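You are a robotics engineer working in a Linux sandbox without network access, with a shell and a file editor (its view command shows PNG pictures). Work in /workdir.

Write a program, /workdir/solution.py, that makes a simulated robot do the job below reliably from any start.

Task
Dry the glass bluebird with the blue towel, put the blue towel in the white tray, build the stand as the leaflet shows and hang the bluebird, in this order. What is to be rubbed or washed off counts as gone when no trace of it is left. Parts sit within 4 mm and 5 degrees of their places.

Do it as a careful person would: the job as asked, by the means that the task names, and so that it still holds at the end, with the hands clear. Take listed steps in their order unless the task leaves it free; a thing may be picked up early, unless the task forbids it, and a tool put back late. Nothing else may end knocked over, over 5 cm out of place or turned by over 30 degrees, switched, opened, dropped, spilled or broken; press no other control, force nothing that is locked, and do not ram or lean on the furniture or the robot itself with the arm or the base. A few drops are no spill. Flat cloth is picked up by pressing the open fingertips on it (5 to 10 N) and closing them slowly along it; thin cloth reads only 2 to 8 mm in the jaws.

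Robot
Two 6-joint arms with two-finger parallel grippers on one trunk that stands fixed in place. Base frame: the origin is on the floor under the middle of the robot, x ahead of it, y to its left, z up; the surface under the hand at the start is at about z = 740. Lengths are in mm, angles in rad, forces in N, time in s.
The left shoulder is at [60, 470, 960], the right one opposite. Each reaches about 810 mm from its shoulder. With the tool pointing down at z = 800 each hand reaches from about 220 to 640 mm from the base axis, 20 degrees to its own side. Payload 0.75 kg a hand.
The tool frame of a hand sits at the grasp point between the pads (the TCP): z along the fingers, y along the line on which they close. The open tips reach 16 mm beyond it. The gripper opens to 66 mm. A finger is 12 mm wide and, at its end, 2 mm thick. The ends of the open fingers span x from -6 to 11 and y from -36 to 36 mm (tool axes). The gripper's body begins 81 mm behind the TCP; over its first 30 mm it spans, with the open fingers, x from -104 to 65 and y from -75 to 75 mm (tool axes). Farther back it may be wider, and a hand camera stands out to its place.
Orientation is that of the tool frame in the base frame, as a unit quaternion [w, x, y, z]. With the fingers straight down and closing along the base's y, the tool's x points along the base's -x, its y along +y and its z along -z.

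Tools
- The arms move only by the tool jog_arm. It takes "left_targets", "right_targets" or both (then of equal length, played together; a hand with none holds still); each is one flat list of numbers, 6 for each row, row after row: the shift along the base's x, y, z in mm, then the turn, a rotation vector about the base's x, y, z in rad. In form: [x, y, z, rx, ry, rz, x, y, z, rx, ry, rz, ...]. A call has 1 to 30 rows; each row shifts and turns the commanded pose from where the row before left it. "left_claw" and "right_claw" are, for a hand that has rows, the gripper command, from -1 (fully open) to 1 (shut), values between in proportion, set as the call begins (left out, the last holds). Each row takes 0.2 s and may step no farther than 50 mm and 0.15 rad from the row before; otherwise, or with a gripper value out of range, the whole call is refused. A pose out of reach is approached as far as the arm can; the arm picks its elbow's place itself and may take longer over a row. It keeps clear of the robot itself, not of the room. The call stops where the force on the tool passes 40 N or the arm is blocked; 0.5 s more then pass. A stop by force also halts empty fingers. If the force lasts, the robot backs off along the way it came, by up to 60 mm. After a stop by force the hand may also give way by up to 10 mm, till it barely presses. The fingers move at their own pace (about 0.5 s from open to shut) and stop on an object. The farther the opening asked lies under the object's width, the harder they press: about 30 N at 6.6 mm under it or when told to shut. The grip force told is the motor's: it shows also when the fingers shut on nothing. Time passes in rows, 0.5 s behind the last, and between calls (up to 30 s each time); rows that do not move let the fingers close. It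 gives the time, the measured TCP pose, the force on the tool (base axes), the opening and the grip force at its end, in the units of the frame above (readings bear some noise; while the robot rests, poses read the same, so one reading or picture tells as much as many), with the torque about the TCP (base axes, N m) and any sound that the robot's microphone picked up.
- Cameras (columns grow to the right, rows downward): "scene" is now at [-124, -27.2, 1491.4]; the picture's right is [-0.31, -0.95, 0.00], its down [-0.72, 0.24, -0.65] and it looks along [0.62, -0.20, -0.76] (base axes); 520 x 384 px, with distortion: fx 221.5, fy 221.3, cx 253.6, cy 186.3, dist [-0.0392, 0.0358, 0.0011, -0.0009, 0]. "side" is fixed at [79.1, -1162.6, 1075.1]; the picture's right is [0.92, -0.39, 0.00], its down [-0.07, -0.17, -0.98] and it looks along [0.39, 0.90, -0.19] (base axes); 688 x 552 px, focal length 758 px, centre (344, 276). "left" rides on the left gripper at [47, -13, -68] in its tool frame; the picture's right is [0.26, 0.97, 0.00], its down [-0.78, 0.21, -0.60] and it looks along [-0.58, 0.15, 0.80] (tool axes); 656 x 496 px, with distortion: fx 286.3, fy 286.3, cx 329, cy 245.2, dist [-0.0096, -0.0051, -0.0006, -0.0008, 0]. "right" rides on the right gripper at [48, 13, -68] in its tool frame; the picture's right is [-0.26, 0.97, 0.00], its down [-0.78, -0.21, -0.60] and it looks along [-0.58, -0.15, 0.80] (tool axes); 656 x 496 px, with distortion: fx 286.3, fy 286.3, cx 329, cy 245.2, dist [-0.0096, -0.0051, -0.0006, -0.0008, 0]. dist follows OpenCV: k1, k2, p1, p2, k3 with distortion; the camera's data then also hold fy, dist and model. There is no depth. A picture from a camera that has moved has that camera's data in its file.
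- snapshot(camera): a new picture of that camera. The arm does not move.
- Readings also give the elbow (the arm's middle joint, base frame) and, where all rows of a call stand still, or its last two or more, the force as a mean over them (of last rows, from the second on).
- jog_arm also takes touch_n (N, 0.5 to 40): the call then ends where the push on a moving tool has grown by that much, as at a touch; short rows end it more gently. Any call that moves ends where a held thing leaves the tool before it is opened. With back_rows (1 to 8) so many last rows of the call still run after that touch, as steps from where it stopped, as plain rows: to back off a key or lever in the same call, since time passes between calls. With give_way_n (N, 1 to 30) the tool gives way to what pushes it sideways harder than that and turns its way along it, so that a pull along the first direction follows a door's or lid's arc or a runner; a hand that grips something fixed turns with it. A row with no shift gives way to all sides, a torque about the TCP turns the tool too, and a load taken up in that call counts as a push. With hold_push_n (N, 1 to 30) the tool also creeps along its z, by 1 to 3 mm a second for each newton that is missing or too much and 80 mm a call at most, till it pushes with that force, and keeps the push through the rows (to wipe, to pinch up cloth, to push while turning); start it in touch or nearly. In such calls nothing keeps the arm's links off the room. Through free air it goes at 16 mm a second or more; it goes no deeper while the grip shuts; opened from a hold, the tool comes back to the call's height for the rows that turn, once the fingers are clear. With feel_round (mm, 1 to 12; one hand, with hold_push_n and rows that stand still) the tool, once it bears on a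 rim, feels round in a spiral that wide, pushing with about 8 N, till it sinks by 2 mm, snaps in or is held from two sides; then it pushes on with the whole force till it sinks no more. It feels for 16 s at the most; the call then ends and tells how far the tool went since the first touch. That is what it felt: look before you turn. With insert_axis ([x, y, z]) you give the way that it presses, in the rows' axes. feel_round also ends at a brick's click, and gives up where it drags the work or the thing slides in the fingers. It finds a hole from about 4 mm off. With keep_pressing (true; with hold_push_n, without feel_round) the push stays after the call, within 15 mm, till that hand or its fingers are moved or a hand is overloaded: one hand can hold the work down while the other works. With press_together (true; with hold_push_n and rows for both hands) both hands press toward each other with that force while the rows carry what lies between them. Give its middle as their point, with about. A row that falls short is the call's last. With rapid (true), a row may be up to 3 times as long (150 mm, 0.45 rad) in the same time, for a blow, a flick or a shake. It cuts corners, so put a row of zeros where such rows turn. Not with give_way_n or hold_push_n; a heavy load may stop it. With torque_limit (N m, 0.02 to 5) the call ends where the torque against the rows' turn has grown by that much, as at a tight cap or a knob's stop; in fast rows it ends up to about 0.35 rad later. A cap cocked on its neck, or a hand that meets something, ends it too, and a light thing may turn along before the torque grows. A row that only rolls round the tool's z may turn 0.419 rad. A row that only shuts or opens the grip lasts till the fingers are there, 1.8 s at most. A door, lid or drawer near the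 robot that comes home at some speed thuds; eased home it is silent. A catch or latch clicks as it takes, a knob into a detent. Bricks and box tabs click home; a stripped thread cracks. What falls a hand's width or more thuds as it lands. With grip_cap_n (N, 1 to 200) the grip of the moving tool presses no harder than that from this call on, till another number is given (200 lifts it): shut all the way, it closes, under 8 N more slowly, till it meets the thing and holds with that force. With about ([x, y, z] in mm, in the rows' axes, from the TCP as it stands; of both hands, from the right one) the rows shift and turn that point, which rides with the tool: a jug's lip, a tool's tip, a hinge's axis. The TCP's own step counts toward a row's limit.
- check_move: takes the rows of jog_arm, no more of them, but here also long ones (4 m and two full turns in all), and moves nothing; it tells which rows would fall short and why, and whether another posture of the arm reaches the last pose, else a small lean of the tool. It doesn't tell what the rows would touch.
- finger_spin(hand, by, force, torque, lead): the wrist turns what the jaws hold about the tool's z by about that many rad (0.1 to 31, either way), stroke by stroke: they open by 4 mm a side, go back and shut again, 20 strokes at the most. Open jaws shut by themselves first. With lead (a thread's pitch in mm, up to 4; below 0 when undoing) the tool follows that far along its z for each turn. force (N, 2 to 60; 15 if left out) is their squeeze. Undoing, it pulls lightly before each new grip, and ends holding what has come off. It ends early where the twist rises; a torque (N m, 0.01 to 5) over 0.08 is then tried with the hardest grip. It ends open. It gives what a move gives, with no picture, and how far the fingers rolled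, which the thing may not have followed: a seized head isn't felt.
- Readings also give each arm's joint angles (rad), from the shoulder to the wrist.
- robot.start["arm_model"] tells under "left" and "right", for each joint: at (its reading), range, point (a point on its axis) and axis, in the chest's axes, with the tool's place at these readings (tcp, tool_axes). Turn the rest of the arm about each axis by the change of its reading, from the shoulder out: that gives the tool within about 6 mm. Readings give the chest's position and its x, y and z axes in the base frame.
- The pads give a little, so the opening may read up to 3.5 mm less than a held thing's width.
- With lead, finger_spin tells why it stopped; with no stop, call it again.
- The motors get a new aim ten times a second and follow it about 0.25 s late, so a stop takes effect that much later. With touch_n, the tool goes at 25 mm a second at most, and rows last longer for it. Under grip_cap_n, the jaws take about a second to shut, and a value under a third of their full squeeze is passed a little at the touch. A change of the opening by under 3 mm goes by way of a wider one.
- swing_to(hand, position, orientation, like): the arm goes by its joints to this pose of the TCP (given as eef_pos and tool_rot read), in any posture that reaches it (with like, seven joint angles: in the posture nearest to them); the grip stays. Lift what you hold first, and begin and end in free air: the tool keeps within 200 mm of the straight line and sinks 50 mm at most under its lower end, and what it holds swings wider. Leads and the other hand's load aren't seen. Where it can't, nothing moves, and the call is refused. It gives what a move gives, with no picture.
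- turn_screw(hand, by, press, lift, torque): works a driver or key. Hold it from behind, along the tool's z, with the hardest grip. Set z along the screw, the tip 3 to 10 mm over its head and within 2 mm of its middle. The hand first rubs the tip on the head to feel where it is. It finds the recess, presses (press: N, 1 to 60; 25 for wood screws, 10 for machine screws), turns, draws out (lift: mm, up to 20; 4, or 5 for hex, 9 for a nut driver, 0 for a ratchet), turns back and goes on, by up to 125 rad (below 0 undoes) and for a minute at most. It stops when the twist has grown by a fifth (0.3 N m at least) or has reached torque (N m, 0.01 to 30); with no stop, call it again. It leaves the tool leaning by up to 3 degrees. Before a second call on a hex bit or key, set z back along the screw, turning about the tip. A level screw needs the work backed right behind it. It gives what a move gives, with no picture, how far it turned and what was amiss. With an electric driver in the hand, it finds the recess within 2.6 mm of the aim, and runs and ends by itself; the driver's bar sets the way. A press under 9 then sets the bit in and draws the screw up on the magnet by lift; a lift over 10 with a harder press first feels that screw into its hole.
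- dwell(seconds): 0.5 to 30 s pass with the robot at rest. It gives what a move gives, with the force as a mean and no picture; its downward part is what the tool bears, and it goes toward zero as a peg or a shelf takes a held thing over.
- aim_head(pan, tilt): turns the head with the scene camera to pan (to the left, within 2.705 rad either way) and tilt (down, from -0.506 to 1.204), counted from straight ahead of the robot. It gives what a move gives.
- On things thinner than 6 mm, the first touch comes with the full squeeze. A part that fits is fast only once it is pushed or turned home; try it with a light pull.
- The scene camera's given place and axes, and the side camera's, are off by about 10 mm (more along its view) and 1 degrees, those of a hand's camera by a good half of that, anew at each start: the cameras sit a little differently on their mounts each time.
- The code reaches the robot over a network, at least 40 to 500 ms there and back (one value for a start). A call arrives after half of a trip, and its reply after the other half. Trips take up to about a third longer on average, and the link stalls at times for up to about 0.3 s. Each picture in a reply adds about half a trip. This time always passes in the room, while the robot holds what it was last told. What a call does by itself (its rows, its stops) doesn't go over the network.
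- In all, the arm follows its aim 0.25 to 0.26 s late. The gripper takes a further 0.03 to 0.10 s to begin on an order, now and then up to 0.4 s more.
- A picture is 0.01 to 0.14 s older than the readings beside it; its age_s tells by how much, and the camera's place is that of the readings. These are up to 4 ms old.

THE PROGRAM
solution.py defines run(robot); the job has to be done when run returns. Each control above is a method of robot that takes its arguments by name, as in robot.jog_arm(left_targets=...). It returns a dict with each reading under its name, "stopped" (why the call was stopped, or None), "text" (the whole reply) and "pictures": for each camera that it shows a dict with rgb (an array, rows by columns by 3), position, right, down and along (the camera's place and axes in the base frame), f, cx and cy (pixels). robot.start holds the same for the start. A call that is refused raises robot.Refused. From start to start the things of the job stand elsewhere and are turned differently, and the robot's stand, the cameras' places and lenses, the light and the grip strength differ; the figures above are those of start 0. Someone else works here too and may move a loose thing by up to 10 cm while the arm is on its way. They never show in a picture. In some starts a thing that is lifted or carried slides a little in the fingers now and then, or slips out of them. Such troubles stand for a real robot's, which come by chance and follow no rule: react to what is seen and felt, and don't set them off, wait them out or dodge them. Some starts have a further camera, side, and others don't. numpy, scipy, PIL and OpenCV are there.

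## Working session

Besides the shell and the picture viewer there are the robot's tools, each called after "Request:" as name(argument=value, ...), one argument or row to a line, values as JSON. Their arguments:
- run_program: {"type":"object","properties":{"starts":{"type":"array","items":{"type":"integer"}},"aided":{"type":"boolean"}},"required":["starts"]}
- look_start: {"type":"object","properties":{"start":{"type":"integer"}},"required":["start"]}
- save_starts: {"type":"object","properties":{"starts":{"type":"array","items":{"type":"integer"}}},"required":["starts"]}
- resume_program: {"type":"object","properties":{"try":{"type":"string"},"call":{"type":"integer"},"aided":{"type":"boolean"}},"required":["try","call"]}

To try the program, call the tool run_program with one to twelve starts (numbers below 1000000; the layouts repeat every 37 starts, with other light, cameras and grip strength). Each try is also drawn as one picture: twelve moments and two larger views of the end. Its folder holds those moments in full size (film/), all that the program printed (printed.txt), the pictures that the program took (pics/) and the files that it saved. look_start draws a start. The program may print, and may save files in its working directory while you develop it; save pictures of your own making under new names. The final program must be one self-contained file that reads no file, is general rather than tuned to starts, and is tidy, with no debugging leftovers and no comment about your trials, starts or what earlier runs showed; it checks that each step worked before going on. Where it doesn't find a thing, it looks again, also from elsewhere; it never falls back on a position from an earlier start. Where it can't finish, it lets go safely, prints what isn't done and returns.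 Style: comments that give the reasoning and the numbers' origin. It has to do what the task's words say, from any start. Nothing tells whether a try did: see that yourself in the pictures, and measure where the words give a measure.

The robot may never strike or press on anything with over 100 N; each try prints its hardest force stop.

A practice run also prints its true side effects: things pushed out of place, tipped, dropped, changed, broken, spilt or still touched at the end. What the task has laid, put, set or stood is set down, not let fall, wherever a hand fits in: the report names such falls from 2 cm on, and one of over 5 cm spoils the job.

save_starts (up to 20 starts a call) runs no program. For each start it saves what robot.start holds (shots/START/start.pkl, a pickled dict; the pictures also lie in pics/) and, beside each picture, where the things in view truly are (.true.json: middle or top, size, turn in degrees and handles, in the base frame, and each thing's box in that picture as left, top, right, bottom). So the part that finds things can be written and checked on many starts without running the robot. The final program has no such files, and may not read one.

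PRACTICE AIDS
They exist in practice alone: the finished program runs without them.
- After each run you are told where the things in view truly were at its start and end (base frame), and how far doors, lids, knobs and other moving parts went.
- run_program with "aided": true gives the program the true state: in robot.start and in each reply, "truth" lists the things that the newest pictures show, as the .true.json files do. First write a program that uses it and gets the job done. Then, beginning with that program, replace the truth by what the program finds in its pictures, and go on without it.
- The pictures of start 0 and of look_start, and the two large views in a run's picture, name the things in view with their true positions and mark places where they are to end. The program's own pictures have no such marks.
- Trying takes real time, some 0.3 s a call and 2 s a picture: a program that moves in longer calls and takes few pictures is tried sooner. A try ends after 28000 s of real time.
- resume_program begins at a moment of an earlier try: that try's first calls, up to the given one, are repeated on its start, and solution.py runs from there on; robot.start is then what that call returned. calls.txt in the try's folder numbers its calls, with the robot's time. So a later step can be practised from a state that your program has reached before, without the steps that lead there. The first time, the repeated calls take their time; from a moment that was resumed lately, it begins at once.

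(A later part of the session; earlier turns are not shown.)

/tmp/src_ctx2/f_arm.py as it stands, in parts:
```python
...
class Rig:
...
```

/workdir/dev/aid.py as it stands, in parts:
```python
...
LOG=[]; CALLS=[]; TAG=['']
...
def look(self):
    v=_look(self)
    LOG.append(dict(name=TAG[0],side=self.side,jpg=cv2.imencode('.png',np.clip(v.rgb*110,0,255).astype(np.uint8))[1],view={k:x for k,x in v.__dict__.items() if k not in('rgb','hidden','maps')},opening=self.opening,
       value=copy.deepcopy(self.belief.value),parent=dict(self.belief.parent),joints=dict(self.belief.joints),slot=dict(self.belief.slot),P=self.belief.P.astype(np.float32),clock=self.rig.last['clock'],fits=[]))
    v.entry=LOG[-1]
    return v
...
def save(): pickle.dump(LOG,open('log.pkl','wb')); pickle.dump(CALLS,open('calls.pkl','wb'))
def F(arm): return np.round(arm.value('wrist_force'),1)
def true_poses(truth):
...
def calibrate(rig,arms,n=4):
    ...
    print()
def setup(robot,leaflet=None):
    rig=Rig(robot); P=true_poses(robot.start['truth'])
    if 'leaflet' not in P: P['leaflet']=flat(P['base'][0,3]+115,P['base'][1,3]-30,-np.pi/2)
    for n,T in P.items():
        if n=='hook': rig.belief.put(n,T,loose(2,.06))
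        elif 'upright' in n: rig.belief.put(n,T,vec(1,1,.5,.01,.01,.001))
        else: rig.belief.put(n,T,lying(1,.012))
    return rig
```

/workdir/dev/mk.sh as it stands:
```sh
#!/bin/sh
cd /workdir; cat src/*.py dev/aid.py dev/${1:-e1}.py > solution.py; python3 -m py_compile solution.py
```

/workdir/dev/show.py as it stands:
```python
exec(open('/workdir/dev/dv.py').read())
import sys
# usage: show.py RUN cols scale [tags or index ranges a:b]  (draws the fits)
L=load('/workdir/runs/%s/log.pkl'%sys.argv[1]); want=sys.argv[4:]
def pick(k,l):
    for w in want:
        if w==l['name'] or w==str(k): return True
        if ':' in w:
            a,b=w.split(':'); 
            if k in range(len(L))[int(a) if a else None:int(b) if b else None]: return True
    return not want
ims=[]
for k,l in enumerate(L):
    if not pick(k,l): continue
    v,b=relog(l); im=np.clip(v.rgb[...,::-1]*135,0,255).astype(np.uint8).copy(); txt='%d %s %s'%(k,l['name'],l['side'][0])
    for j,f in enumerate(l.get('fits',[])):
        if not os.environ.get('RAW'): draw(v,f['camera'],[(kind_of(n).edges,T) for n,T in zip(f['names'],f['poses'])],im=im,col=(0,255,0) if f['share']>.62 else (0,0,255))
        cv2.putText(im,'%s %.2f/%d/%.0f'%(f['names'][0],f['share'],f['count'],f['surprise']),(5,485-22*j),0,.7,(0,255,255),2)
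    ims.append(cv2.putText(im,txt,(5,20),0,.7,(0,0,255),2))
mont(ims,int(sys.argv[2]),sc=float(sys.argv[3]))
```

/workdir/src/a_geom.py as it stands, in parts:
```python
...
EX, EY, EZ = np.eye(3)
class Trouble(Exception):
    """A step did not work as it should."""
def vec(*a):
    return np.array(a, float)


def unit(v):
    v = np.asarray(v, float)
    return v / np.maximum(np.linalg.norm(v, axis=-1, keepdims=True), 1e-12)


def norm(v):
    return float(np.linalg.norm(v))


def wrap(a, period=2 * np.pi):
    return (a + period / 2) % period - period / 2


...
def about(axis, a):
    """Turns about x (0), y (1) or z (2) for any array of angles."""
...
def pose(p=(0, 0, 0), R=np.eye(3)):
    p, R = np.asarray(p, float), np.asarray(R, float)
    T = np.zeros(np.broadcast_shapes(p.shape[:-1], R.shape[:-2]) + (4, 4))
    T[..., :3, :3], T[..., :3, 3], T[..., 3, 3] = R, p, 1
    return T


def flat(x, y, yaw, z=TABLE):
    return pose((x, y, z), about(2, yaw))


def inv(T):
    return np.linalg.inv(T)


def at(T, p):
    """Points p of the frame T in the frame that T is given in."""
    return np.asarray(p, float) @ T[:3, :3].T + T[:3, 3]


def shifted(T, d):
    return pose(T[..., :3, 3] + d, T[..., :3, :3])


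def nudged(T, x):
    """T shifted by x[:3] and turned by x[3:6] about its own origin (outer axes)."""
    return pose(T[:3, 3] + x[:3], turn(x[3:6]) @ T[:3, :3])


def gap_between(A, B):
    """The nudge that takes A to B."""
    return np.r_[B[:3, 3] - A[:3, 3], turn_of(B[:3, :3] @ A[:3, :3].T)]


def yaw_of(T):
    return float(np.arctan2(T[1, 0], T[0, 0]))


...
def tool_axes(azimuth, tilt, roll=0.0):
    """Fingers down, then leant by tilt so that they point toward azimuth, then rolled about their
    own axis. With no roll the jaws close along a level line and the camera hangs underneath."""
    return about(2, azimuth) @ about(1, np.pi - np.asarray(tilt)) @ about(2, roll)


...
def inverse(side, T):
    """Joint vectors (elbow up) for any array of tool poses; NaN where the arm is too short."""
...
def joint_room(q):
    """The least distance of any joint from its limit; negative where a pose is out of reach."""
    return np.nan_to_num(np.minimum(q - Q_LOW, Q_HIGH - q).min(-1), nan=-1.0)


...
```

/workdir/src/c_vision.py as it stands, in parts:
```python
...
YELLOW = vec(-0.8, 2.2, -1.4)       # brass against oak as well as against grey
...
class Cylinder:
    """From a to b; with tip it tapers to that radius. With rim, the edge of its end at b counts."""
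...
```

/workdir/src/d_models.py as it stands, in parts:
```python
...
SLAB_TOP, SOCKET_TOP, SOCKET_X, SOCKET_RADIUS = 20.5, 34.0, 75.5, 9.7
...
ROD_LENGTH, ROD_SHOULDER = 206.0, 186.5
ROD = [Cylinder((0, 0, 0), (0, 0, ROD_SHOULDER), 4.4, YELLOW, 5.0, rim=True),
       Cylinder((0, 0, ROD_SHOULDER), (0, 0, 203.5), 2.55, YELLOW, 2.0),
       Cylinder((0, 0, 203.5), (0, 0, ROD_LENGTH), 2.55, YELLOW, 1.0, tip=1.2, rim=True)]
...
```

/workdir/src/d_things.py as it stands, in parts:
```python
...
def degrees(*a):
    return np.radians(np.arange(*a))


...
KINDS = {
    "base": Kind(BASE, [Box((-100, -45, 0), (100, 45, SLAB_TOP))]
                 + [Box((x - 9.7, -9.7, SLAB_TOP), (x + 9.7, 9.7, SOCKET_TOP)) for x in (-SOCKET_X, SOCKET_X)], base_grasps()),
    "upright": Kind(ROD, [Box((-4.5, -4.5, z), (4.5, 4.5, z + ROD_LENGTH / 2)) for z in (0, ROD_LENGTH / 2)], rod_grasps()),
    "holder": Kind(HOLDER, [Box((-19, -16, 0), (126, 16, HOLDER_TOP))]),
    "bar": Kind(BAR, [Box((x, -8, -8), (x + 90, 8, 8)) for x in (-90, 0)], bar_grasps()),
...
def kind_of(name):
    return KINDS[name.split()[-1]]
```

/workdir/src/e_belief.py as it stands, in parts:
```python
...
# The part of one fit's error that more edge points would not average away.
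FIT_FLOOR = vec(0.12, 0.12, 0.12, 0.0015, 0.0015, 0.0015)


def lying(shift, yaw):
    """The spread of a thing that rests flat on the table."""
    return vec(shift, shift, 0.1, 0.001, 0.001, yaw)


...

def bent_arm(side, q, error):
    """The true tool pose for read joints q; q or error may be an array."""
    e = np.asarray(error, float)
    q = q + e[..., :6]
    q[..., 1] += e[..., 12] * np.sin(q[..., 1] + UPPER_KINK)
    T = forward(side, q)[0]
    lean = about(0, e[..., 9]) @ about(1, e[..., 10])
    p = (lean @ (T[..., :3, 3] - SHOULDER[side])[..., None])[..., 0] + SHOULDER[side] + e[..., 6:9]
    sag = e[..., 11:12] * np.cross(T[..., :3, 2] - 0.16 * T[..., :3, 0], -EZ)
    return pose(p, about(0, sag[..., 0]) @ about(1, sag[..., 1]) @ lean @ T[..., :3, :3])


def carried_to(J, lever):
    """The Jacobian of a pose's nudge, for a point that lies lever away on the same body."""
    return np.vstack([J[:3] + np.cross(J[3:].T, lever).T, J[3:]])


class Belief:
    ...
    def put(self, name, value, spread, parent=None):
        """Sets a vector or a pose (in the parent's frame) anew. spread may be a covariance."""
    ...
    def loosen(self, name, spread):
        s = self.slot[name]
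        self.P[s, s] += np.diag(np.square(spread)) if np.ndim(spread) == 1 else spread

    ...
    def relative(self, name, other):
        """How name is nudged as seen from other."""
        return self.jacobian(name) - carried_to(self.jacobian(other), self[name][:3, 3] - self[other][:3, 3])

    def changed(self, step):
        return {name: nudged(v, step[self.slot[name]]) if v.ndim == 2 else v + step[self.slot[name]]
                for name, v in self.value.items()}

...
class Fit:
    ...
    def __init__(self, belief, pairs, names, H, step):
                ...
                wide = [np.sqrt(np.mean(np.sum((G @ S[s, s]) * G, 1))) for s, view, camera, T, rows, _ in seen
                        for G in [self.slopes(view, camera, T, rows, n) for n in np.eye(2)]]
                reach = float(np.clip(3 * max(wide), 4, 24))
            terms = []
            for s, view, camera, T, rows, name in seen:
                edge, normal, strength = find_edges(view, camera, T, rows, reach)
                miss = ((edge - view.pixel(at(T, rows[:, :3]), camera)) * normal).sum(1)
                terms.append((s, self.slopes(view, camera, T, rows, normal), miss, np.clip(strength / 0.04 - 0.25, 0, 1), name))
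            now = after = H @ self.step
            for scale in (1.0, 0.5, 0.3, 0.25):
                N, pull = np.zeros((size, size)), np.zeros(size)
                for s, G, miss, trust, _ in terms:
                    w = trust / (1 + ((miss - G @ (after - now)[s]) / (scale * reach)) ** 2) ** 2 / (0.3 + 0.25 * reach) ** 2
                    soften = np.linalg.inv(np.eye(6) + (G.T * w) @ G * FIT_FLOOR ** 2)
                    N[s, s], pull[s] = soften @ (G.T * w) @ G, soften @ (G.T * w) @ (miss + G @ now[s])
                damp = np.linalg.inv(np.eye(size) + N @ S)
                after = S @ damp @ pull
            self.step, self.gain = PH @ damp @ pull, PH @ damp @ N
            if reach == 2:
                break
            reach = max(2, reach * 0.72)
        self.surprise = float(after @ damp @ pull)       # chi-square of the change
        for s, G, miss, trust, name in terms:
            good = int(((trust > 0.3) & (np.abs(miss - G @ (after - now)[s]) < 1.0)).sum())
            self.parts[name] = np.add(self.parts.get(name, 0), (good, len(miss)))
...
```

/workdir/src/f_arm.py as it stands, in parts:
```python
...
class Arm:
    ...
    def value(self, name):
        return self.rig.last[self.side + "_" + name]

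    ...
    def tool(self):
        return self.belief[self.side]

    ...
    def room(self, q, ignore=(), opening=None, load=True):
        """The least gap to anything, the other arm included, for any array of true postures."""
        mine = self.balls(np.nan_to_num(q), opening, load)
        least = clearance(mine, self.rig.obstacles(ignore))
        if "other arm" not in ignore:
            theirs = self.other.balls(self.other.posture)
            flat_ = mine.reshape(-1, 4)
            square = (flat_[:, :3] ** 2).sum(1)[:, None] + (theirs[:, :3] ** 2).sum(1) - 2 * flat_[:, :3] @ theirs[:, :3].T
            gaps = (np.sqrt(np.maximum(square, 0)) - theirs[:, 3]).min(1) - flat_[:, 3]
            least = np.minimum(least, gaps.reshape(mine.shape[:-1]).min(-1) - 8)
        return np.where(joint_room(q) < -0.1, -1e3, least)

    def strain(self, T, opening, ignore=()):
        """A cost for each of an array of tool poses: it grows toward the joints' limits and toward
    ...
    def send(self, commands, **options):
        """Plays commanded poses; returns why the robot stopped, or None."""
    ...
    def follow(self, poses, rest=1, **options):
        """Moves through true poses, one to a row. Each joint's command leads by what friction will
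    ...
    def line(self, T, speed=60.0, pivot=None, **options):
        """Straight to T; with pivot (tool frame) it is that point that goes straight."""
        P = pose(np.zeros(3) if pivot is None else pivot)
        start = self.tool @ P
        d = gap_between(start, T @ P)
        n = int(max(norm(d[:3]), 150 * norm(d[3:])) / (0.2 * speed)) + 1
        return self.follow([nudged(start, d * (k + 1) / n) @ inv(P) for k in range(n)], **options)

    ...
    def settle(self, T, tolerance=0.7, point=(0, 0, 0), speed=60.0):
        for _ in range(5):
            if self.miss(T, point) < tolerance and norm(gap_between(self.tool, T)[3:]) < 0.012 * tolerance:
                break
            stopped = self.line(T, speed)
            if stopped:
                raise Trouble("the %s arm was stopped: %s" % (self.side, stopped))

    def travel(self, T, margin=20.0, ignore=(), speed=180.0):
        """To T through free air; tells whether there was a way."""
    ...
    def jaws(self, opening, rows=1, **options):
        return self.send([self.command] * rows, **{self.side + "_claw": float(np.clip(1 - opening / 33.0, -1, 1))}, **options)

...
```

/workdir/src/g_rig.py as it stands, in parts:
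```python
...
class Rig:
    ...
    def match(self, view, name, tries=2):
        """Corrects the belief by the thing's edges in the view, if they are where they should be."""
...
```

```bash
cd /workdir
cat > dev/t.py <<'E'
exec(open('dev/dv.py').read())
def ease(side,T,lo=0.5):
    q=inverse(side,T); r=joint_room(q); 
    return np.where(r>0.02,0.25/(r+.1),9)
seat=14
K=KINDS
hookG=K['hook'].grasps; hk=hookG.poses[(hookG.poses[:,2,2]<-0.3)]; hb=hk[hk[:,1,2]<-0.1]
for yaw in (-90,-120,-150,180,150,120):
  print('yaw',yaw,' cols y=-200..100; each cell rod/bar/hook(back,R)/bird')
  for x in (330,380,430,480,530):
    out=[]
    for y in range(-200,101,50):
        B=flat(x,y,np.radians(yaw))
        rod=max(ease('right',B@pose((s*75.5,0,seat+30))@K['upright'].grasps.poses).min() for s in (-1,1))
        g=K['bar'].grasps; m=g.poses[:,2,2]<0
        bar=(ease('right',B@pose((0,0,seat+194.5+25))@g.poses[m])+g.costs[m]).min()
        hook=ease('right',B@pose((0,0,seat+202.5+25))@hb).min()
        bird=ease('left',B@pose((0,-45,seat+202.5-78),about(0,np.pi/2))@K['bird'].grasps.poses).min()
        out.append('/'.join('%.1f'%v if v<9 else ' - ' for v in (rod,bar,hook,bird)))
    print(x,'  '.join(out))
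E
python3 dev/t.py
```

```text
yaw -90  cols y=-200..100; each cell rod/bar/hook(back,R)/bird
330 0.3/0.3/0.4/ -   0.3/0.3/0.4/ -   0.3/0.3/0.5/ -   0.3/0.4/0.6/0.8  0.4/0.5/ - /0.5  0.4/0.6/ - /0.4  0.6/0.7/ - /0.4
380 0.3/0.3/0.4/ -   0.3/0.3/0.5/ -   0.3/0.4/0.6/ -   0.4/0.5/ - /0.8  0.4/0.6/ - /0.5  0.5/0.7/ - /0.4  0.7/0.8/ - /0.4
430 0.3/0.3/0.5/ -   0.3/0.4/0.6/ -   0.4/0.5/ - / -   0.4/0.6/ - /0.9  0.5/0.7/ - /0.6  0.6/0.8/ - /0.4  0.8/1.0/ - /0.4
480 0.3/0.4/0.7/ -   0.4/0.5/ - / -   0.4/0.6/ - / -   0.4/0.7/ - /1.1  0.5/0.8/ - /0.6  0.7/1.0/ - /0.5  1.2/1.2/ - /0.4
530 0.4/0.6/ - / -   0.4/0.7/ - / -   0.4/0.8/ - / -   0.5/0.9/ - /1.7  0.6/1.0/ - /0.7  1.0/1.3/ - /0.5   - /2.0/ - /0.4
yaw -120  cols y=-200..100; each cell rod/bar/hook(back,R)/bird
330 0.3/0.3/0.3/1.1  0.3/0.3/0.4/0.6  0.3/0.3/0.4/0.5  0.3/0.4/0.4/0.4  0.4/0.5/0.9/0.4  0.5/0.6/ - /0.4  0.6/0.7/ - /0.4
380 0.3/0.3/0.4/1.2  0.3/0.3/0.4/0.6  0.3/0.4/0.4/0.5  0.4/0.4/0.9/0.4  0.4/0.6/ - /0.4  0.5/0.6/ - /0.3  0.7/0.8/ - /0.4
430 0.3/0.3/0.4/1.6  0.3/0.4/0.5/0.7  0.4/0.4/0.9/0.5  0.4/0.5/ - /0.4  0.5/0.6/ - /0.4  0.6/0.7/ - /0.4  0.9/1.0/ - /0.5
480 0.3/0.4/0.5/ -   0.4/0.5/1.4/0.9  0.4/0.5/ - /0.6  0.5/0.6/ - /0.5  0.6/0.7/ - /0.4  0.9/0.9/ - /0.5  1.8/1.0/ - /0.7
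530 0.4/0.5/ - / -   0.4/0.6/ - /1.2  0.5/0.6/ - /0.7  0.6/0.7/ - /0.5  0.8/0.9/ - /0.4  1.4/1.0/ - /0.6   - /1.1/ - /1.0
yaw -150  cols y=-200..100; each cell rod/bar/hook(back,R)/bird
330 0.3/0.3/0.3/0.6  0.3/0.3/0.3/1.0  0.3/0.3/0.3/2.0  0.3/0.4/0.3/ -   0.4/0.5/0.3/ -   0.4/0.6/0.4/ -   0.5/0.8/0.5/ - 
380 0.3/0.3/0.3/1.0  0.3/0.3/0.3/ -   0.3/0.4/0.3/ -   0.4/0.5/0.3/ -   0.4/0.6/0.4/ -   0.5/0.7/0.5/ -   0.6/0.8/1.0/1.1
430 0.3/0.3/0.3/ -   0.3/0.4/0.4/ -   0.4/0.4/0.4/ -   0.4/0.5/0.4/ -   0.5/0.6/0.5/1.8  0.6/0.7/1.5/1.0  0.9/0.9/ - /0.7
480 0.3/0.4/0.4/ -   0.4/0.4/0.4/ -   0.4/0.5/0.5/1.6  0.5/0.6/0.9/1.1  0.6/0.7/ - /0.8  0.8/0.8/ - /0.6  1.7/1.0/ - /0.5
530 0.4/0.5/1.0/1.6  0.4/0.6/ - /1.1  0.5/0.6/ - /0.7  0.6/0.7/ - /0.6  0.8/0.9/ - /0.5  1.4/1.0/ - /0.4   - /1.2/ - /0.4
yaw 180  cols y=-200..100; each cell rod/bar/hook(back,R)/bird
330 0.3/0.3/0.2/0.5  0.3/0.3/0.2/0.4  0.3/0.3/0.2/0.4  0.3/0.4/0.3/0.4  0.4/0.6/0.3/0.3  0.4/0.8/0.3/0.3  0.5/1.4/0.4/0.4
380 0.3/0.3/0.2/0.7  0.3/0.3/0.2/0.5  0.3/0.4/0.3/0.4  0.4/0.5/0.3/0.4  0.4/0.7/0.3/0.4  0.4/0.9/0.3/0.3  0.5/1.7/0.4/0.3
430 0.3/0.3/0.2/0.9  0.3/0.4/0.2/0.6  0.4/0.5/0.3/0.5  0.4/0.6/0.3/0.4  0.4/0.8/0.3/0.4  0.5/1.0/0.3/0.4  0.7/2.5/0.4/0.4
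480 0.3/0.4/0.3/ -   0.4/0.5/0.3/0.9  0.4/0.6/0.3/0.6  0.4/0.7/0.3/0.5  0.5/0.9/0.4/0.5  0.6/1.2/0.4/0.4  1.0/ - /0.6/0.4
530 0.4/0.5/0.3/ -   0.4/0.6/0.3/ -   0.5/0.7/0.4/1.0  0.5/0.8/0.4/0.7  0.6/1.0/0.5/0.6  0.9/1.8/0.7/0.5   - / - / - /0.5
yaw 150  cols y=-200..100; each cell rod/bar/hook(back,R)/bird
330 0.3/0.3/0.2/ -   0.3/0.3/0.3/0.9  0.3/0.3/0.3/0.6  0.3/0.4/0.2/0.5  0.3/1.0/0.3/0.5  0.4/ - /0.3/0.4  0.4/ - /0.4/0.4
380 0.3/0.3/0.3/ -   0.3/0.3/0.3/ -   0.3/0.4/0.2/0.9  0.3/0.6/0.3/0.7  0.4/2.1/0.3/0.6  0.4/ - /0.4/0.5  0.5/ - /0.4/0.5
430 0.3/0.3/0.2/ -   0.3/0.4/0.2/ -   0.3/0.6/0.3/ -   0.4/1.0/0.3/1.2  0.4/ - /0.4/0.8  0.4/ - /0.4/0.7  0.5/ - /0.5/0.6
480 0.3/0.4/0.3/ -   0.3/0.6/0.3/ -   0.4/0.8/0.3/ -   0.4/1.4/0.4/ -   0.4/ - /0.4/ -   0.5/ - /0.5/1.2  0.7/ - /0.6/0.9
530 0.4/0.6/0.3/ -   0.4/0.8/0.3/ -   0.4/1.1/0.3/ -   0.5/ - /0.4/ -   0.5/ - /0.4/ -   0.7/ - /0.6/ -   1.0/ - /0.6/ - 
yaw 120  cols y=-200..100; each cell rod/bar/hook(back,R)/bird
330 0.3/0.3/0.2/ -   0.3/0.3/0.3/ -   0.3/0.3/0.2/ -   0.3/0.4/0.3/ -   0.4/0.6/0.3/1.9  0.4/0.8/0.3/1.0  0.5/1.0/0.3/0.7
380 0.3/0.3/0.3/ -   0.3/0.3/0.3/ -   0.3/0.4/0.2/ -   0.3/0.6/0.3/ -   0.4/0.8/0.3/ -   0.4/1.0/0.3/ -   0.5/1.5/0.4/1.5
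430 0.3/0.3/0.3/ -   0.3/0.4/0.2/ -   0.3/0.6/0.3/ -   0.4/0.8/0.3/ -   0.4/1.1/0.3/ -   0.5/1.8/0.4/ -   0.6/ - /0.4/ - 
480 0.3/0.4/0.2/ -   0.3/0.6/0.3/ -   0.4/1.0/0.3/ -   0.4/1.4/0.4/ -   0.5/ - /0.4/ -   0.6/ - /0.4/ -   0.8/ - /0.5/ - 
530 0.3/1.0/0.3/ -   0.4/2.1/0.3/ -   0.4/ - /0.4/ -   0.4/ - /0.4/ -   0.5/ - /0.4/ -   0.7/ - /0.5/ -   1.2/ - /0.6/ - 
```

```bash
cd /workdir; python3 - <<'E'
p='/workdir/src/e_belief.py'; s=open(p).read()
old=s[s.index('            now = after = H @ self.step'):s.index('                damp = ')]
new='''            now = after = H @ self.step
            for scale in (1.0, 0.5, 0.3, 0.25):
                N, pull = np.zeros((size, size)), np.zeros(size)
                for s, G, miss, trust, _ in terms:
                    w = trust / (1 + ((miss - G @ (after - now)[s]) / (scale * reach)) ** 2) ** 2 / (0.3 + 0.25 * reach) ** 2
                    GW = (G - w @ G / (w.sum() + BLOOM ** -2)).T * w       # a bloom of the whole outline tells nothing
                    soften = np.linalg.inv(np.eye(6) + GW @ G * FIT_FLOOR ** 2)
                    N[s, s], pull[s] = soften @ GW @ G, soften @ GW @ (miss + G @ now[s])
'''
s=s.replace(old,new).replace('''0.0015, 0.0015, 0.0015)
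''','''0.0015, 0.0015, 0.0015)
BLOOM = 0.35        # px by which blur may shift all edges of a thing outward or inward
''')
s=s.replace('''    def changed(self, step):''','''    def between(self, name, point, other):
        """The covariance (base axes) of a point of one thing as seen from another."""
        J = carried_to(self.relative(name, other), self[name][:3, :3] @ point)[:3]
        return J @ self.P @ J.T

    def changed(self, step):''')
s=s.replace('''def bent_arm(''','''def spread_about(spread, lever):
    """The covariance of a pose whose errors are the given ones at a point lever short of its origin."""
    J = carried_to(np.eye(6), lever)
    return J @ np.diag(np.square(spread)) @ J.T


def bent_arm(''')
open(p,'w').write(s)
p='/workdir/src/d_models.py'; s=open(p).read()
s=s.replace('''ROD = [Cylinder((0, 0, 0), (0, 0, ROD_SHOULDER), 4.4, YELLOW, 5.0, rim=True),
''','''ROD = [Cylinder((0, 0, 30), (0, 0, 0), 4.4, YELLOW, 2.0, rim=True),
       Cylinder((0, 0, 30), (0, 0, ROD_SHOULDER), 4.4, YELLOW, 5.0, rim=True),
''')
open(p,'w').write(s)
E
cat > src/h_hands.py <<'E'


# ----------------------------------------------------------------------------------------------
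# Picking up, lining up and letting go
# ----------------------------------------------------------------------------------------------
HOME = {"left": pose((300, 400, 1050), tool_axes(0, 0)), "right": pose((300, -560, 1050), tool_axes(0, 0))}
BACK = pose((0, 0, -35))        # from a grasp to where the hand begins its straight way in


class Hands(Rig):
    def park(self, arm):
        if arm.miss(HOME[arm.side]) > 30 and not arm.travel(HOME[arm.side]):
            raise Trouble("the %s arm has no free way back" % arm.side)

    def go(self, arm, T, margin=18.0, ignore=(), speed=180.0):
        """Travels to T; the other arm makes room if it must."""
        if arm.room(inverse(arm.side, T), ignore) < min(30, arm.room(inverse(arm.side, T), (*ignore, "other arm")) - 1):
            self.park(arm.other)
        if not arm.travel(T, margin, ignore, speed):
            self.park(arm.other)
            if not arm.travel(T, margin / 2, ignore, speed):
                raise Trouble("no free way for the %s arm" % arm.side)

    def grasp_costs(self, arm, name, places, opening, rise=30.0, ignore=(), grasps=None):
        """For each of the thing's places and each grasp, the strain there, on the way in and lifted."""
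        G = kind_of(name).grasps.poses if grasps is None else grasps
        T, ignore = np.asarray(places)[:, None] @ G, (name, *ignore)
        cost = arm.strain(T, opening, ignore)
        for other in (T @ BACK, shifted(T, rise * EZ)):
            ok = np.isfinite(cost)
            cost[ok] = np.maximum(cost[ok], arm.strain(other[ok], opening, ignore))
        return cost

    def choose(self, name, goals, arms, rise=30.0):
        """The arm and grasp that suit both the thing's present place and one of the goals."""
        grasps, best = kind_of(name).grasps, (np.inf, None, None, None)
        width = grasps.widths.max()
        for arm in arms:
            here = grasps.costs + self.grasp_costs(arm, name, [self.belief[name]], width + 18, rise)[0]
            able = np.flatnonzero(np.isfinite(here))
            if len(able):
                cost = here[able] + self.grasp_costs(arm, name, goals, width + 10, grasps=grasps.poses[able])
                j, k = np.unravel_index(cost.argmin(), cost.shape)
                best = min(best, (cost[j, k], arm, able[k], j), key=lambda entry: entry[0])
        return best

    def take(self, arm, name, k):
        """Shuts the jaws on the thing with its grasp k."""
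        belief, grasps = self.belief, kind_of(name).grasps
        G, width = grasps.poses[k], grasps.widths[k]
        arm.jaws(min(width + 18, 66))
        self.go(arm, belief[name] @ G @ BACK)
        if not self.match(arm.look(), name, 4):
            raise Trouble("the %s is not where it was" % name)
        arm.line(belief[name] @ G @ pose((0, 0, -14)), 40)
        self.match(arm.look(), name)
        arm.line(belief[name] @ G, 25)
        arm.settle(belief[name] @ G, 1.0, speed=25)
        off = gap_between(np.eye(4), inv(arm.tool) @ belief[name] @ G) * (1, 0, 1, 0, 1, 0)     # the pads square it up
        self.touching = True
        arm.jaws(0)
        if not -4.0 < arm.opening - width < 3.0:
            raise Trouble("the jaws read %.1f mm on the %s" % (arm.opening, name))
        held = nudged(np.eye(4), off) @ inv(G)
        belief.put(name, held, spread_about(vec(1.5, 0.2, 1.5, 0.012, 0.04, 0.012), held[:3, 3]), arm.side)
        arm.held = name

    def may_have_slid(self, arm, amount=1.0):
        lever = self.belief.value[arm.held][:3, 3]
        self.belief.loosen(arm.held, spread_about(amount * vec(2.5, 0.05, 2.5, 0.002, 0.04, 0.002), lever))

    def tool_for(self, arm, place):
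        """The tool pose that puts the held thing at place."""
        return place @ inv(self.belief.value[arm.held])

    def watch(self, watcher, name, point, target, spots, distance=140.0):
        """Takes the watcher to where it learns most about how a point of one thing lies to the target."""
        known = np.linalg.inv(self.belief.between(name, point, target) + 0.01 * np.eye(3))

        def worth(lines):
            e, blur = unit(lines), 0.1 + 0.0012 * np.linalg.norm(lines, axis=1)
            left = np.linalg.inv(known + (np.eye(3) - e[:, :, None] * e[:, None, :]) / blur[:, None, None] ** 2)
            return -0.8 * np.log(left[:, 0, 0] + left[:, 1, 1] + 0.3 * left[:, 2, 2]) - 3 * np.maximum(0.35 - e[:, 2], 0)

        view = self.view(watcher, spots, distance, worth, (target, name))
        return view is not None and self.match(view, target) & self.match(view, name, 4)
E
cat > dev/e2.py <<'E'
def towel_to_tray(rig):
    b=rig.belief; g=KINDS['towel'].grasps; R=rig.right
    goals=np.array([shifted(b['tray']@pose(R=about(2,a)),(0,0,28)) for a in (np.pi/2,-np.pi/2)])
    cost=g.costs+R.strain(b['towel']@g.poses,66,('towel','table'))+R.strain(goals[:,None]@g.poses,66,('towel','tray'))
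    j,k=np.unravel_index(cost.argmin(),cost.shape); G=b['towel']@g.poses[k]
    R.travel(shifted(G,(0,0,50))); rig.touching=True
    R.line(shifted(G,(0,0,-8)),40)
    for o in (50,35,20,8,0): R.jaws(o)
    R.line(shifted(G,(0,0,130)),60); rig.touching=False
    E=goals[j]@g.poses[k]; b.put('towel',flat(0,2000,0),lying(1,1))
    R.travel(shifted(E,(0,0,100)),80); R.line(E); R.jaws(66,2); R.line(shifted(E,(0,0,100)))
    b.put('towel',b['tray']@pose(R=about(2,np.pi/2)),lying(5,.1))
def drag(rig):
    b=rig.belief; L,R=rig.left,rig.right
    g=KINDS['base'].grasps; B=b['base']; TAG[0]='base'; total=wrap(np.pi-yaw_of(B))
    path=[B]; n=18
    for k in range(n): path.append(path[-1]@pose((-100,0,0))@pose((3.5,0,0),about(2,total/n))@pose((100,0,0)))
    path=np.array(path); best=None
    for arm in (L,R):
        c=g.costs+arm.strain(path[::3,None]@g.poses,30,('base',)).max(0)+np.where(g.poses[:,0,3]>0,0,np.inf)
        if best is None or c.min()<best[0]: best=(c.min(),arm,c.argmin())
    c,arm,k=best; G=g.poses[k]; rig.take(arm,'base',k); arm.follow(path[1:]@G)
    arm.jaws(40); T=b['base']; arm.held=None; b.put('base',flat(*T[:2,3],yaw_of(T)-.08*np.sign(total)),lying(4,.06)); arm.line(arm.tool@BACK); rig.touching=False
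    print('base',rig.match(arm.look(),'base',20),b['base'][:2,3],np.degrees(yaw_of(b['base'])))
SEAT=14.
def dump(rig,name):
    pickle.dump(dict(belief=rig.belief,n=len(CALLS)+len(LOG),arms={a.side:{k:v for k,v in a.__dict__.items() if k not in('rig','belief','lens')} for a in (rig.left,rig.right)}),open(name+'.pkl','wb')) if 0 else None
def rod(rig,name,x):
    b=rig.belief; L,R=rig.left,rig.right; TAG[0]='rod'
    goals=np.array([b['base']@pose((x,0,SEAT),about(2,a)) for a in degrees(0,360,15)])
    c,arm,k,j=rig.choose(name,goals,[R],45); G=KINDS['upright'].grasps.poses[k]; print(name,c,(b[name]@G)[:3,2],(goals[j]@G)[:3,:3].T.ravel())
    rig.take(arm,name,k); print('gap',arm.opening)
    arm.line(shifted(arm.tool,(0,0,50)),40); rig.touching=False; print(F(arm),rig.match(arm.look(),name))
    place=lambda h: b['base']@pose((x,0,SOCKET_TOP+h),about(2,np.radians(15*j)))
    rig.go(arm,rig.tool_for(arm,place(30))); rig.may_have_slid(arm)
    arm.line(rig.tool_for(arm,place(10)),40); TAG[0]='watch'
    foot=inv(G)[:3,3]
    for i in range(3):
        ok=rig.watch(L,name,vec(0,0,0),'base',at(place(0),[(0,0,0),(0,0,12),(0,0,30),(12,0,0),(-12,0,0),(0,12,0),(0,-12,0)]))
        print('watch',ok,(inv(place(0))@b[name])[:3,3],np.sqrt(np.diag(b.between(name,vec(0,0,0),'base'))).round(2))
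    for h in (5,3,2):
        arm.line(rig.tool_for(arm,place(h)),20); a=gap_between(place(0),b[name])[:3]; v=L.look(); rig.match(v,'base'); rig.match(v,name); print(h,a,gap_between(place(0),b[name])*vec(1,1,1,57,57,57),F(arm))
    rig.touching=True; TAG[0]='ins'
    arm.line(rig.tool_for(arm,place(-6)),15); print('down',gap_between(place(0),b[name])[:3],F(arm)); L.look()
    if gap_between(place(0),b[name])[2]>-3:
        arm.send([arm.command]*2,hold_push_n=8,feel_round=4,insert_axis=[0,0,-1]); print(rig.last['text'][:260]); print('felt',gap_between(place(0),b[name])[:3],F(arm)); L.look()
    for h in (-12,-18,-24,-30,-36):
        z=gap_between(place(0),b[name])[2]
        if z-h>14: break
        arm.line(rig.tool_for(arm,place(h)),15); print(h,gap_between(place(0),b[name])[:3],F(arm),end='; ')
    print(); L.look()
    arm.jaws(30); arm.held=None; z=gap_between(place(0),b[name])[2]; b.put(name,pose((x,0,SOCKET_TOP+z)),vec(.3,.3,3,.03,.03,.001),'base'); arm.line(arm.tool@BACK); rig.touching=False
    TAG[0]='top'
    for i in range(2):
        ok=rig.watch(R,name,vec(0,0,200),'base',at(b[name],[(0,0,200),(0,0,150),(0,0,100)]),200); print('top',ok,b.value[name][:3,3],at(b.value[name],(0,0,200)))
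def run(robot):
  try:
    rig=Hands(robot); setup(rig); b=rig.belief; L,R=rig.left,rig.right
    calibrate(rig,[R,L],3); rig.park(L)
    TAG[0]='towel'; towel_to_tray(rig); rig.park(R); drag(rig)
    rod(rig,'first upright',-SOCKET_X); rod(rig,'second upright',SOCKET_X)
  except Trouble as e: print('TROUBLE',e)
  finally: save()
E
python3 - <<'E'
p='/workdir/dev/aid.py'; s=open(p).read()
s=s.replace('''def setup(robot,leaflet=None):
    rig=Rig(robot); P=true_poses(robot.start['truth'])''','''def setup(rig):
    P=true_poses(rig.robot.start['truth'])''')
open(p,'w').write(s)
E
dev/mk.sh e2
```

```text
(no output)
```

Request:
run_program(
  starts=[17,34,4],
  aided=true,
)

```text
start 17: the program ran to its end; ended at 199 s after 89 calls; force stops 0; side effects: none; picture: runs/013_start17/film.png
truly, at the start (base frame, mm): blue towel middle [333.0, -50.0, 748.0], its own corners [[266.0, 31.0, 746.0], [266.0, -132.0, 750.0], [405.0, -121.0, 748.0], [405.0, 21.0, 755.0]], 83% lying open; glass bluebird middle [441.0, 120.0, 787.0], turned -90.0 degrees; dish top [340.0, -359.0, 744.0], turned -85.0 degrees; slate stand base middle [496.0, -60.0, 757.0], turned 105.0 degrees; brass upright middle [545.0, -280.0, 847.0], turned -90.0 degrees; brass upright middle [545.0, -330.0, 847.0], turned -90.0 degrees; oak cross bar middle [491.0, -383.0, 748.0], turned -85.0 degrees; brass hook middle [538.0, -506.0, 746.0], turned -23.0 degrees; heart case middle [325.0, -655.0, 748.0], turned -90.0 degrees; mailer left front ear middle [294.0, -879.0, 741.0], turned to -0.0 degrees (shut 90.0, open 0.0); mailer left inner wall middle [390.0, -783.0, 741.0], turned to 0.0 degrees (shut 90.0, open 0.0); mailer left wall top middle [390.0, -823.0,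 741.0], turned to 0.0 degrees (shut 90.0, open 0.0); mailer left outer wall middle [390.0, -864.0, 741.0], turned to -0.0 degrees (shut 90.0, open 0.0); wax pot middle [420.0, -655.0, 748.0], turned -90.0 degrees; bluebird stand leaflet middle [707.0, -52.0, 873.0], turned -94.0 degrees; mailer front wall middle [293.0, -1000.0, 741.0], turned to -0.0 degrees (shut 90.0, open 0.0)
truly, at the end (base frame, mm): blue towel middle [339.0, -363.0, 755.0], its own corners [[273.0, -310.0, 769.0], [283.0, -428.0, 757.0], [402.0, -415.0, 764.0], [404.0, -307.0, 764.0]], 49% lying open; glass bluebird middle [441.0, 120.0, 787.0], turned -90.0 degrees; dish top [340.0, -359.0, 744.0], turned -85.0 degrees; slate stand base middle [381.0, -121.0, 757.0], turned 174.0 degrees; brass upright middle [455.0, -129.0, 847.0], turned -63.0 degrees; brass upright middle [545.0, -330.0, 847.0], turned -90.0 degrees; oak cross bar middle [491.0, -383.0, 748.0], turned -85.0 degrees; brass hook middle [538.0, -506.0, 746.0], turned -23.0 degrees; white tray middle [340.0, -359.0, 752.0], turned -85.0 degrees; bluebird stand leaflet middle [707.0, -52.0, 873.0], turned -94.0 degrees; buffer middle [510.0, -655.0, 748.0], turned -90.0 degrees; wax pot middle [420.0, -655.0, 748.0], turned -90.0 degrees; heart case middle [325.0, -655.0, 748.0], turned -90.0 degrees
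truly, parts that move: mailer left front ear turns from 90 (shut) to 0 (open) degrees: -0 at the start, -0 to -0 on the way, -0 at the end; mailer left inner wall turns from 90 (shut) to 0 (open) degrees: 0 at the start, 0 to 0 on the way, 0 at the end; mailer left wall top turns from 90 (shut) to 0 (open) degrees: 0 at the start, 0 to 0 on the way, 0 at the end; mailer left outer wall turns from 90 (shut) to 0 (open) degrees: -0 at the start, -0 to -0 on the way, -0 at the end; mailer front wall turns from 90 (shut) to 0 (open) degrees: -0 at the start, -0 to -0 on the way, -0 at the end; mailer left back ear turns from 90 (shut) to 0 (open) degrees: 0 at the start, 0 to 0 on the way, 0 at the end
cal r True cal r True cal r True cal l True cal l True cal l True 
base True [ 380.1 -121.5] 174.88215130723606
first upright 1.075853067731596 [ 0.7 -0.4 -0.5] [-0.5  0.  -0.9  0.1  1.  -0.   0.9 -0.1 -0.5]
gap 9.3
[-0.1 -0.3 -8.4] True
watch True [ 0.9 -3.4  8.7] [0.3 1.4 0.8]
watch True [ 1.5 -1.7  8.4] [0.3 0.5 0.4]
watch True [ 1.1 -2.1  7.6] [0.3 0.3 0.4]
5 [ 0.3 -0.1  5.3] [ 0.2 -0.2  5.2 -0.2 -0.1 -0. ] [-2.7 -3.   0.6]
3 [-0.2 -0.3  2.2] [-0.2 -0.3  2.2  0.1 -0.  -0.1] [0.6 2.8 2.8]
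2 [0.1 0.3 1.7] [ 0.2  0.3  1.7  0.2 -0.  -0.1] [-5.  -9.   0.7]
down [ 1.5  1.3 -3.9] [-0.4 -0.7  3.1]
-12 [  0.9   0.9 -11.7] [0.7 1.4 2.1]; -18 [  1.6   2.  -16.2] [-3.7 -5.2  2.2]; -24 [  0.1   0.8 -23.3] [1.7 1.7 2.5]; -30 [  0.4   0.9 -28.3] [-3.9 -4.6  3.6]; -36 [  3.2   1.3 -28.3] [-3.2 -5.8 10.8]; 
top False [-75.5   0.    0.4] [-75.5   0.  200.4]
top False [-75.5   0.    0.4] [-75.5   0.  200.4]
second upright 1.0424869926786293 [ 0.4  0.7 -0.5] [-0.1  0.5  0.9  1.   0.2  0.  -0.1  0.9 -0.5]
TROUBLE the second upright is not where it was

start 34: the program ran to its end; ended at 88 s after 40 calls; force stops 0; side effects: none; picture: runs/013_start34/film.png
truly, at the start (base frame, mm): blue towel middle [383.0, -50.0, 748.0], its own corners [[316.0, 31.0, 746.0], [316.0, -132.0, 750.0], [455.0, -121.0, 748.0], [455.0, 21.0, 755.0]], 83% lying open; glass bluebird middle [491.0, 120.0, 787.0], turned -90.0 degrees; dish top [387.0, -343.0, 744.0], turned -86.0 degrees; slate stand base middle [562.0, -83.0, 757.0], turned 74.0 degrees; brass upright middle [595.0, -280.0, 847.0], turned -90.0 degrees; brass upright middle [595.0, -330.0, 847.0], turned -90.0 degrees; oak cross bar middle [728.0, -427.0, 748.0], turned 8.0 degrees; brass hook middle [526.0, -294.0, 746.0], turned 162.0 degrees; white tray middle [387.0, -343.0, 752.0], turned -86.0 degrees; wax pot middle [470.0, -655.0, 748.0], turned -90.0 degrees; heart case middle [375.0, -655.0, 748.0], turned -90.0 degrees; buffer middle [560.0, -655.0, 748.0], turned -90.0 degrees; bluebird stand leaflet middle [808.0, -155.0, 873.0], turned -100.0 degrees
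truly, at the end (base frame, mm): blue towel middle [393.0, -338.0, 756.0], its own corners [[457.0, -391.0, 768.0], [457.0, -279.0, 753.0], [338.0, -281.0, 756.0], [323.0, -387.0, 766.0]], 49% lying open; glass bluebird middle [491.0, 120.0, 787.0], turned -90.0 degrees; dish top [387.0, -343.0, 744.0], turned -86.0 degrees; slate stand base middle [624.0, -8.0, 757.0], turned 74.0 degrees; brass upright middle [595.0, -280.0, 847.0], turned -90.0 degrees; brass upright middle [595.0, -330.0, 847.0], turned -90.0 degrees; oak cross bar middle [728.0, -427.0, 748.0], turned 8.0 degrees; brass hook middle [526.0, -294.0, 746.0], turned 162.0 degrees; bluebird stand leaflet middle [808.0, -155.0, 873.0], turned -100.0 degrees; white tray middle [387.0, -343.0, 752.0], turned -86.0 degrees
truly, parts that move: mailer left inner wall turns from 90 (shut) to 0 (open) degrees: 0 at the start, 0 to 0 on the way, 0 at the end; mailer left wall top turns from 90 (shut) to 0 (open) degrees: 0 at the start, 0 to 0 on the way, 0 at the end; mailer left front ear turns from 90 (shut) to 0 (open) degrees: -0 at the start, -0 to -0 on the way, -0 at the end
cal r True cal r True cal r False cal l False cal l False cal l False 
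TROUBLE the base is not where it was

start 4: the program ran to its end; ended at 266 s after 132 calls; force stops 0; side effects: none; picture: runs/013_start4/film.png
truly, at the start (base frame, mm): blue towel middle [333.0, 50.0, 748.0], its own corners [[266.0, 131.0, 746.0], [266.0, -32.0, 750.0], [405.0, -21.0, 748.0], [405.0, 121.0, 755.0]], 83% lying open; glass bluebird middle [441.0, 220.0, 787.0], turned -90.0 degrees; dish top [338.0, -231.0, 744.0], turned -92.0 degrees; slate stand base middle [479.0, 20.0, 757.0], turned -89.0 degrees; brass upright middle [545.0, -180.0, 847.0], turned -90.0 degrees; brass upright middle [545.0, -230.0, 847.0], turned -90.0 degrees; oak cross bar middle [544.0, -368.0, 748.0], turned -125.0 degrees; brass hook middle [470.0, -138.0, 746.0], turned -156.0 degrees; white tray middle [338.0, -231.0, 752.0], turned -92.0 degrees; bluebird stand leaflet middle [747.0, -41.0, 873.0], turned -86.0 degrees
truly, at the end (base frame, mm): blue towel middle [333.0, -229.0, 764.0], its own corners [[399.0, -277.0, 781.0], [388.0, -192.0, 805.0], [266.0, -215.0, 778.0], [287.0, -236.0, 805.0]], 40% lying open; glass bluebird middle [441.0, 220.0, 787.0], turned -90.0 degrees; dish top [338.0, -231.0, 744.0], turned -92.0 degrees; slate stand base middle [342.0, 81.0, 757.0], turned -175.0 degrees; brass upright middle [416.0, 87.0, 847.0], turned 19.0 degrees; brass upright middle [267.0, 75.0, 847.0], turned 34.0 degrees; oak cross bar middle [544.0, -368.0, 748.0], turned -125.0 degrees; brass hook middle [470.0, -138.0, 746.0], turned -156.0 degrees; white tray middle [338.0, -231.0, 752.0], turned -92.0 degrees
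truly, parts that move: mailer left inner wall turns from 90 (shut) to 0 (open) degrees: 0 at the start, 0 to 0 on the way, 0 at the end; mailer left wall top turns from 90 (shut) to 0 (open) degrees: 0 at the start, 0 to 0 on the way, 0 at the end; mailer left front ear turns from 90 (shut) to 0 (open) degrees: -0 at the start, -0 to -0 on the way, -0 at the end; mailer left outer wall turns from 90 (shut) to 0 (open) degrees: -0 at the start, -0 to -0 on the way, -0 at the end; mailer left back ear turns from 90 (shut) to 0 (open) degrees: 0 at the start, 0 to 0 on the way, 0 at the end
cal r True cal r True cal r True cal l True cal l True cal l True 
base True [342.3  81.1] -174.98060927095375
first upright 1.3764802532697775 [ 0.8 -0.2 -0.5] [ 0.  -0.5 -0.9 -1.  -0.1  0.  -0.1  0.9 -0.5]
gap 9.5
[ 1.2  1.3 -8.9] True
watch True [-0.8 -0.1  7.5] [1.1 0.3 1. ]
watch False [-0.9  0.5  5.8] [1.1 0.4 1. ]
watch True [-1.  -1.1  4.4] [0.2 0.4 0.5]
5 [-1.7 -1.1 -1.3] [-1.4 -1.1 -1.4 -0.2  0.4 -0.2] [14.3 12.7 -6.8]
3 [-0.3 -1.   0. ] [-0.3 -1.   0.  -0.3  0.3 -0.2] [ 3.4  4.1 -7.3]
2 [-0.5 -0.1  1.4] [-0.5 -0.1  1.4 -0.1  0.3 -0. ] [-1.6  0.2 -7.4]
down [-0.6 -0.  -4.4] [-1.1 -1.3  2. ]
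-12 [ -0.7  -0.3 -12.3] [-2.5 -2.7  3.5]; -18 [  0.2   0.7 -17. ] [2.6 0.3 2.5]; -24 [  0.4   0.3 -24.9] [-2.2 -2.1  3.7]; -30 [  0.6   0.8 -27.9] [1.2 0.9 3. ]; -36 [  0.3   1.6 -31.9] [-2.2 -2.9  4.5]; 
top True [-75.4  -0.    1.3] [-74.8  -0.7 201.3]
top True [-75.3   0.    4.7] [-74.5   0.9 204.7]
second upright 1.1052160599620775 [ 0.8 -0.2 -0.5] [ 0.2 -0.5 -0.9 -0.9 -0.3 -0.  -0.3  0.8 -0.5]
gap 9.3
[ 2.1  0.1 -9.3] True
watch True [-0.7 -1.5 11.7] [0.7 0.4 1.1]
watch True [-0.9 -0.9  9.8] [0.3 0.4 0.6]
watch False [-1.  -0.7  9.2] [0.3 0.4 0.6]
5 [-0.2 -0.1  3.8] [-0.2 -0.1  3.8 -0.3 -0.1  0. ] [-1.  -0.9  2.6]
3 [ 0.3 -0.1  3.2] [ 0.3 -0.1  3.2 -0.2 -0.3  0. ] [-1.1  0.1  2.3]
2 [0.9 1.5 2.7] [ 0.9  1.5  2.7  0.3  0.1 -0.2] [-2.6 -1.8  1.8]
down [ 0.6  0.4 -4.6] [0.9 0.6 2.1]
-12 [  0.4  -0.5 -11.1] [-3.9 -6.4  2.7]; -18 [  0.3  -0.2 -15.9] [1.3 0.8 3.3]; -24 [ -0.   -0.1 -23.1] [-5.1 -7.1  3.4]; -30 [  0.1  -0.6 -28.2] [-3.6 -6.3  3.1]; -36 [  0.3   3.  -30. ] [-4.3 -9.7  8.1]; 
top False [75.5  0.  -1.1] [ 75.5   0.  198.9]
top False [75.5  0.  -1.1] [ 75.5   0.  198.9]
```

```bash
cd /workdir; python3 dev/show.py 013_start17 4 .7 13:30; cp dev/m.png dev/m2.png;  python3 dev/show.py 013_start4 4 .7 16:19 25:36
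```

```text
(no output)
```

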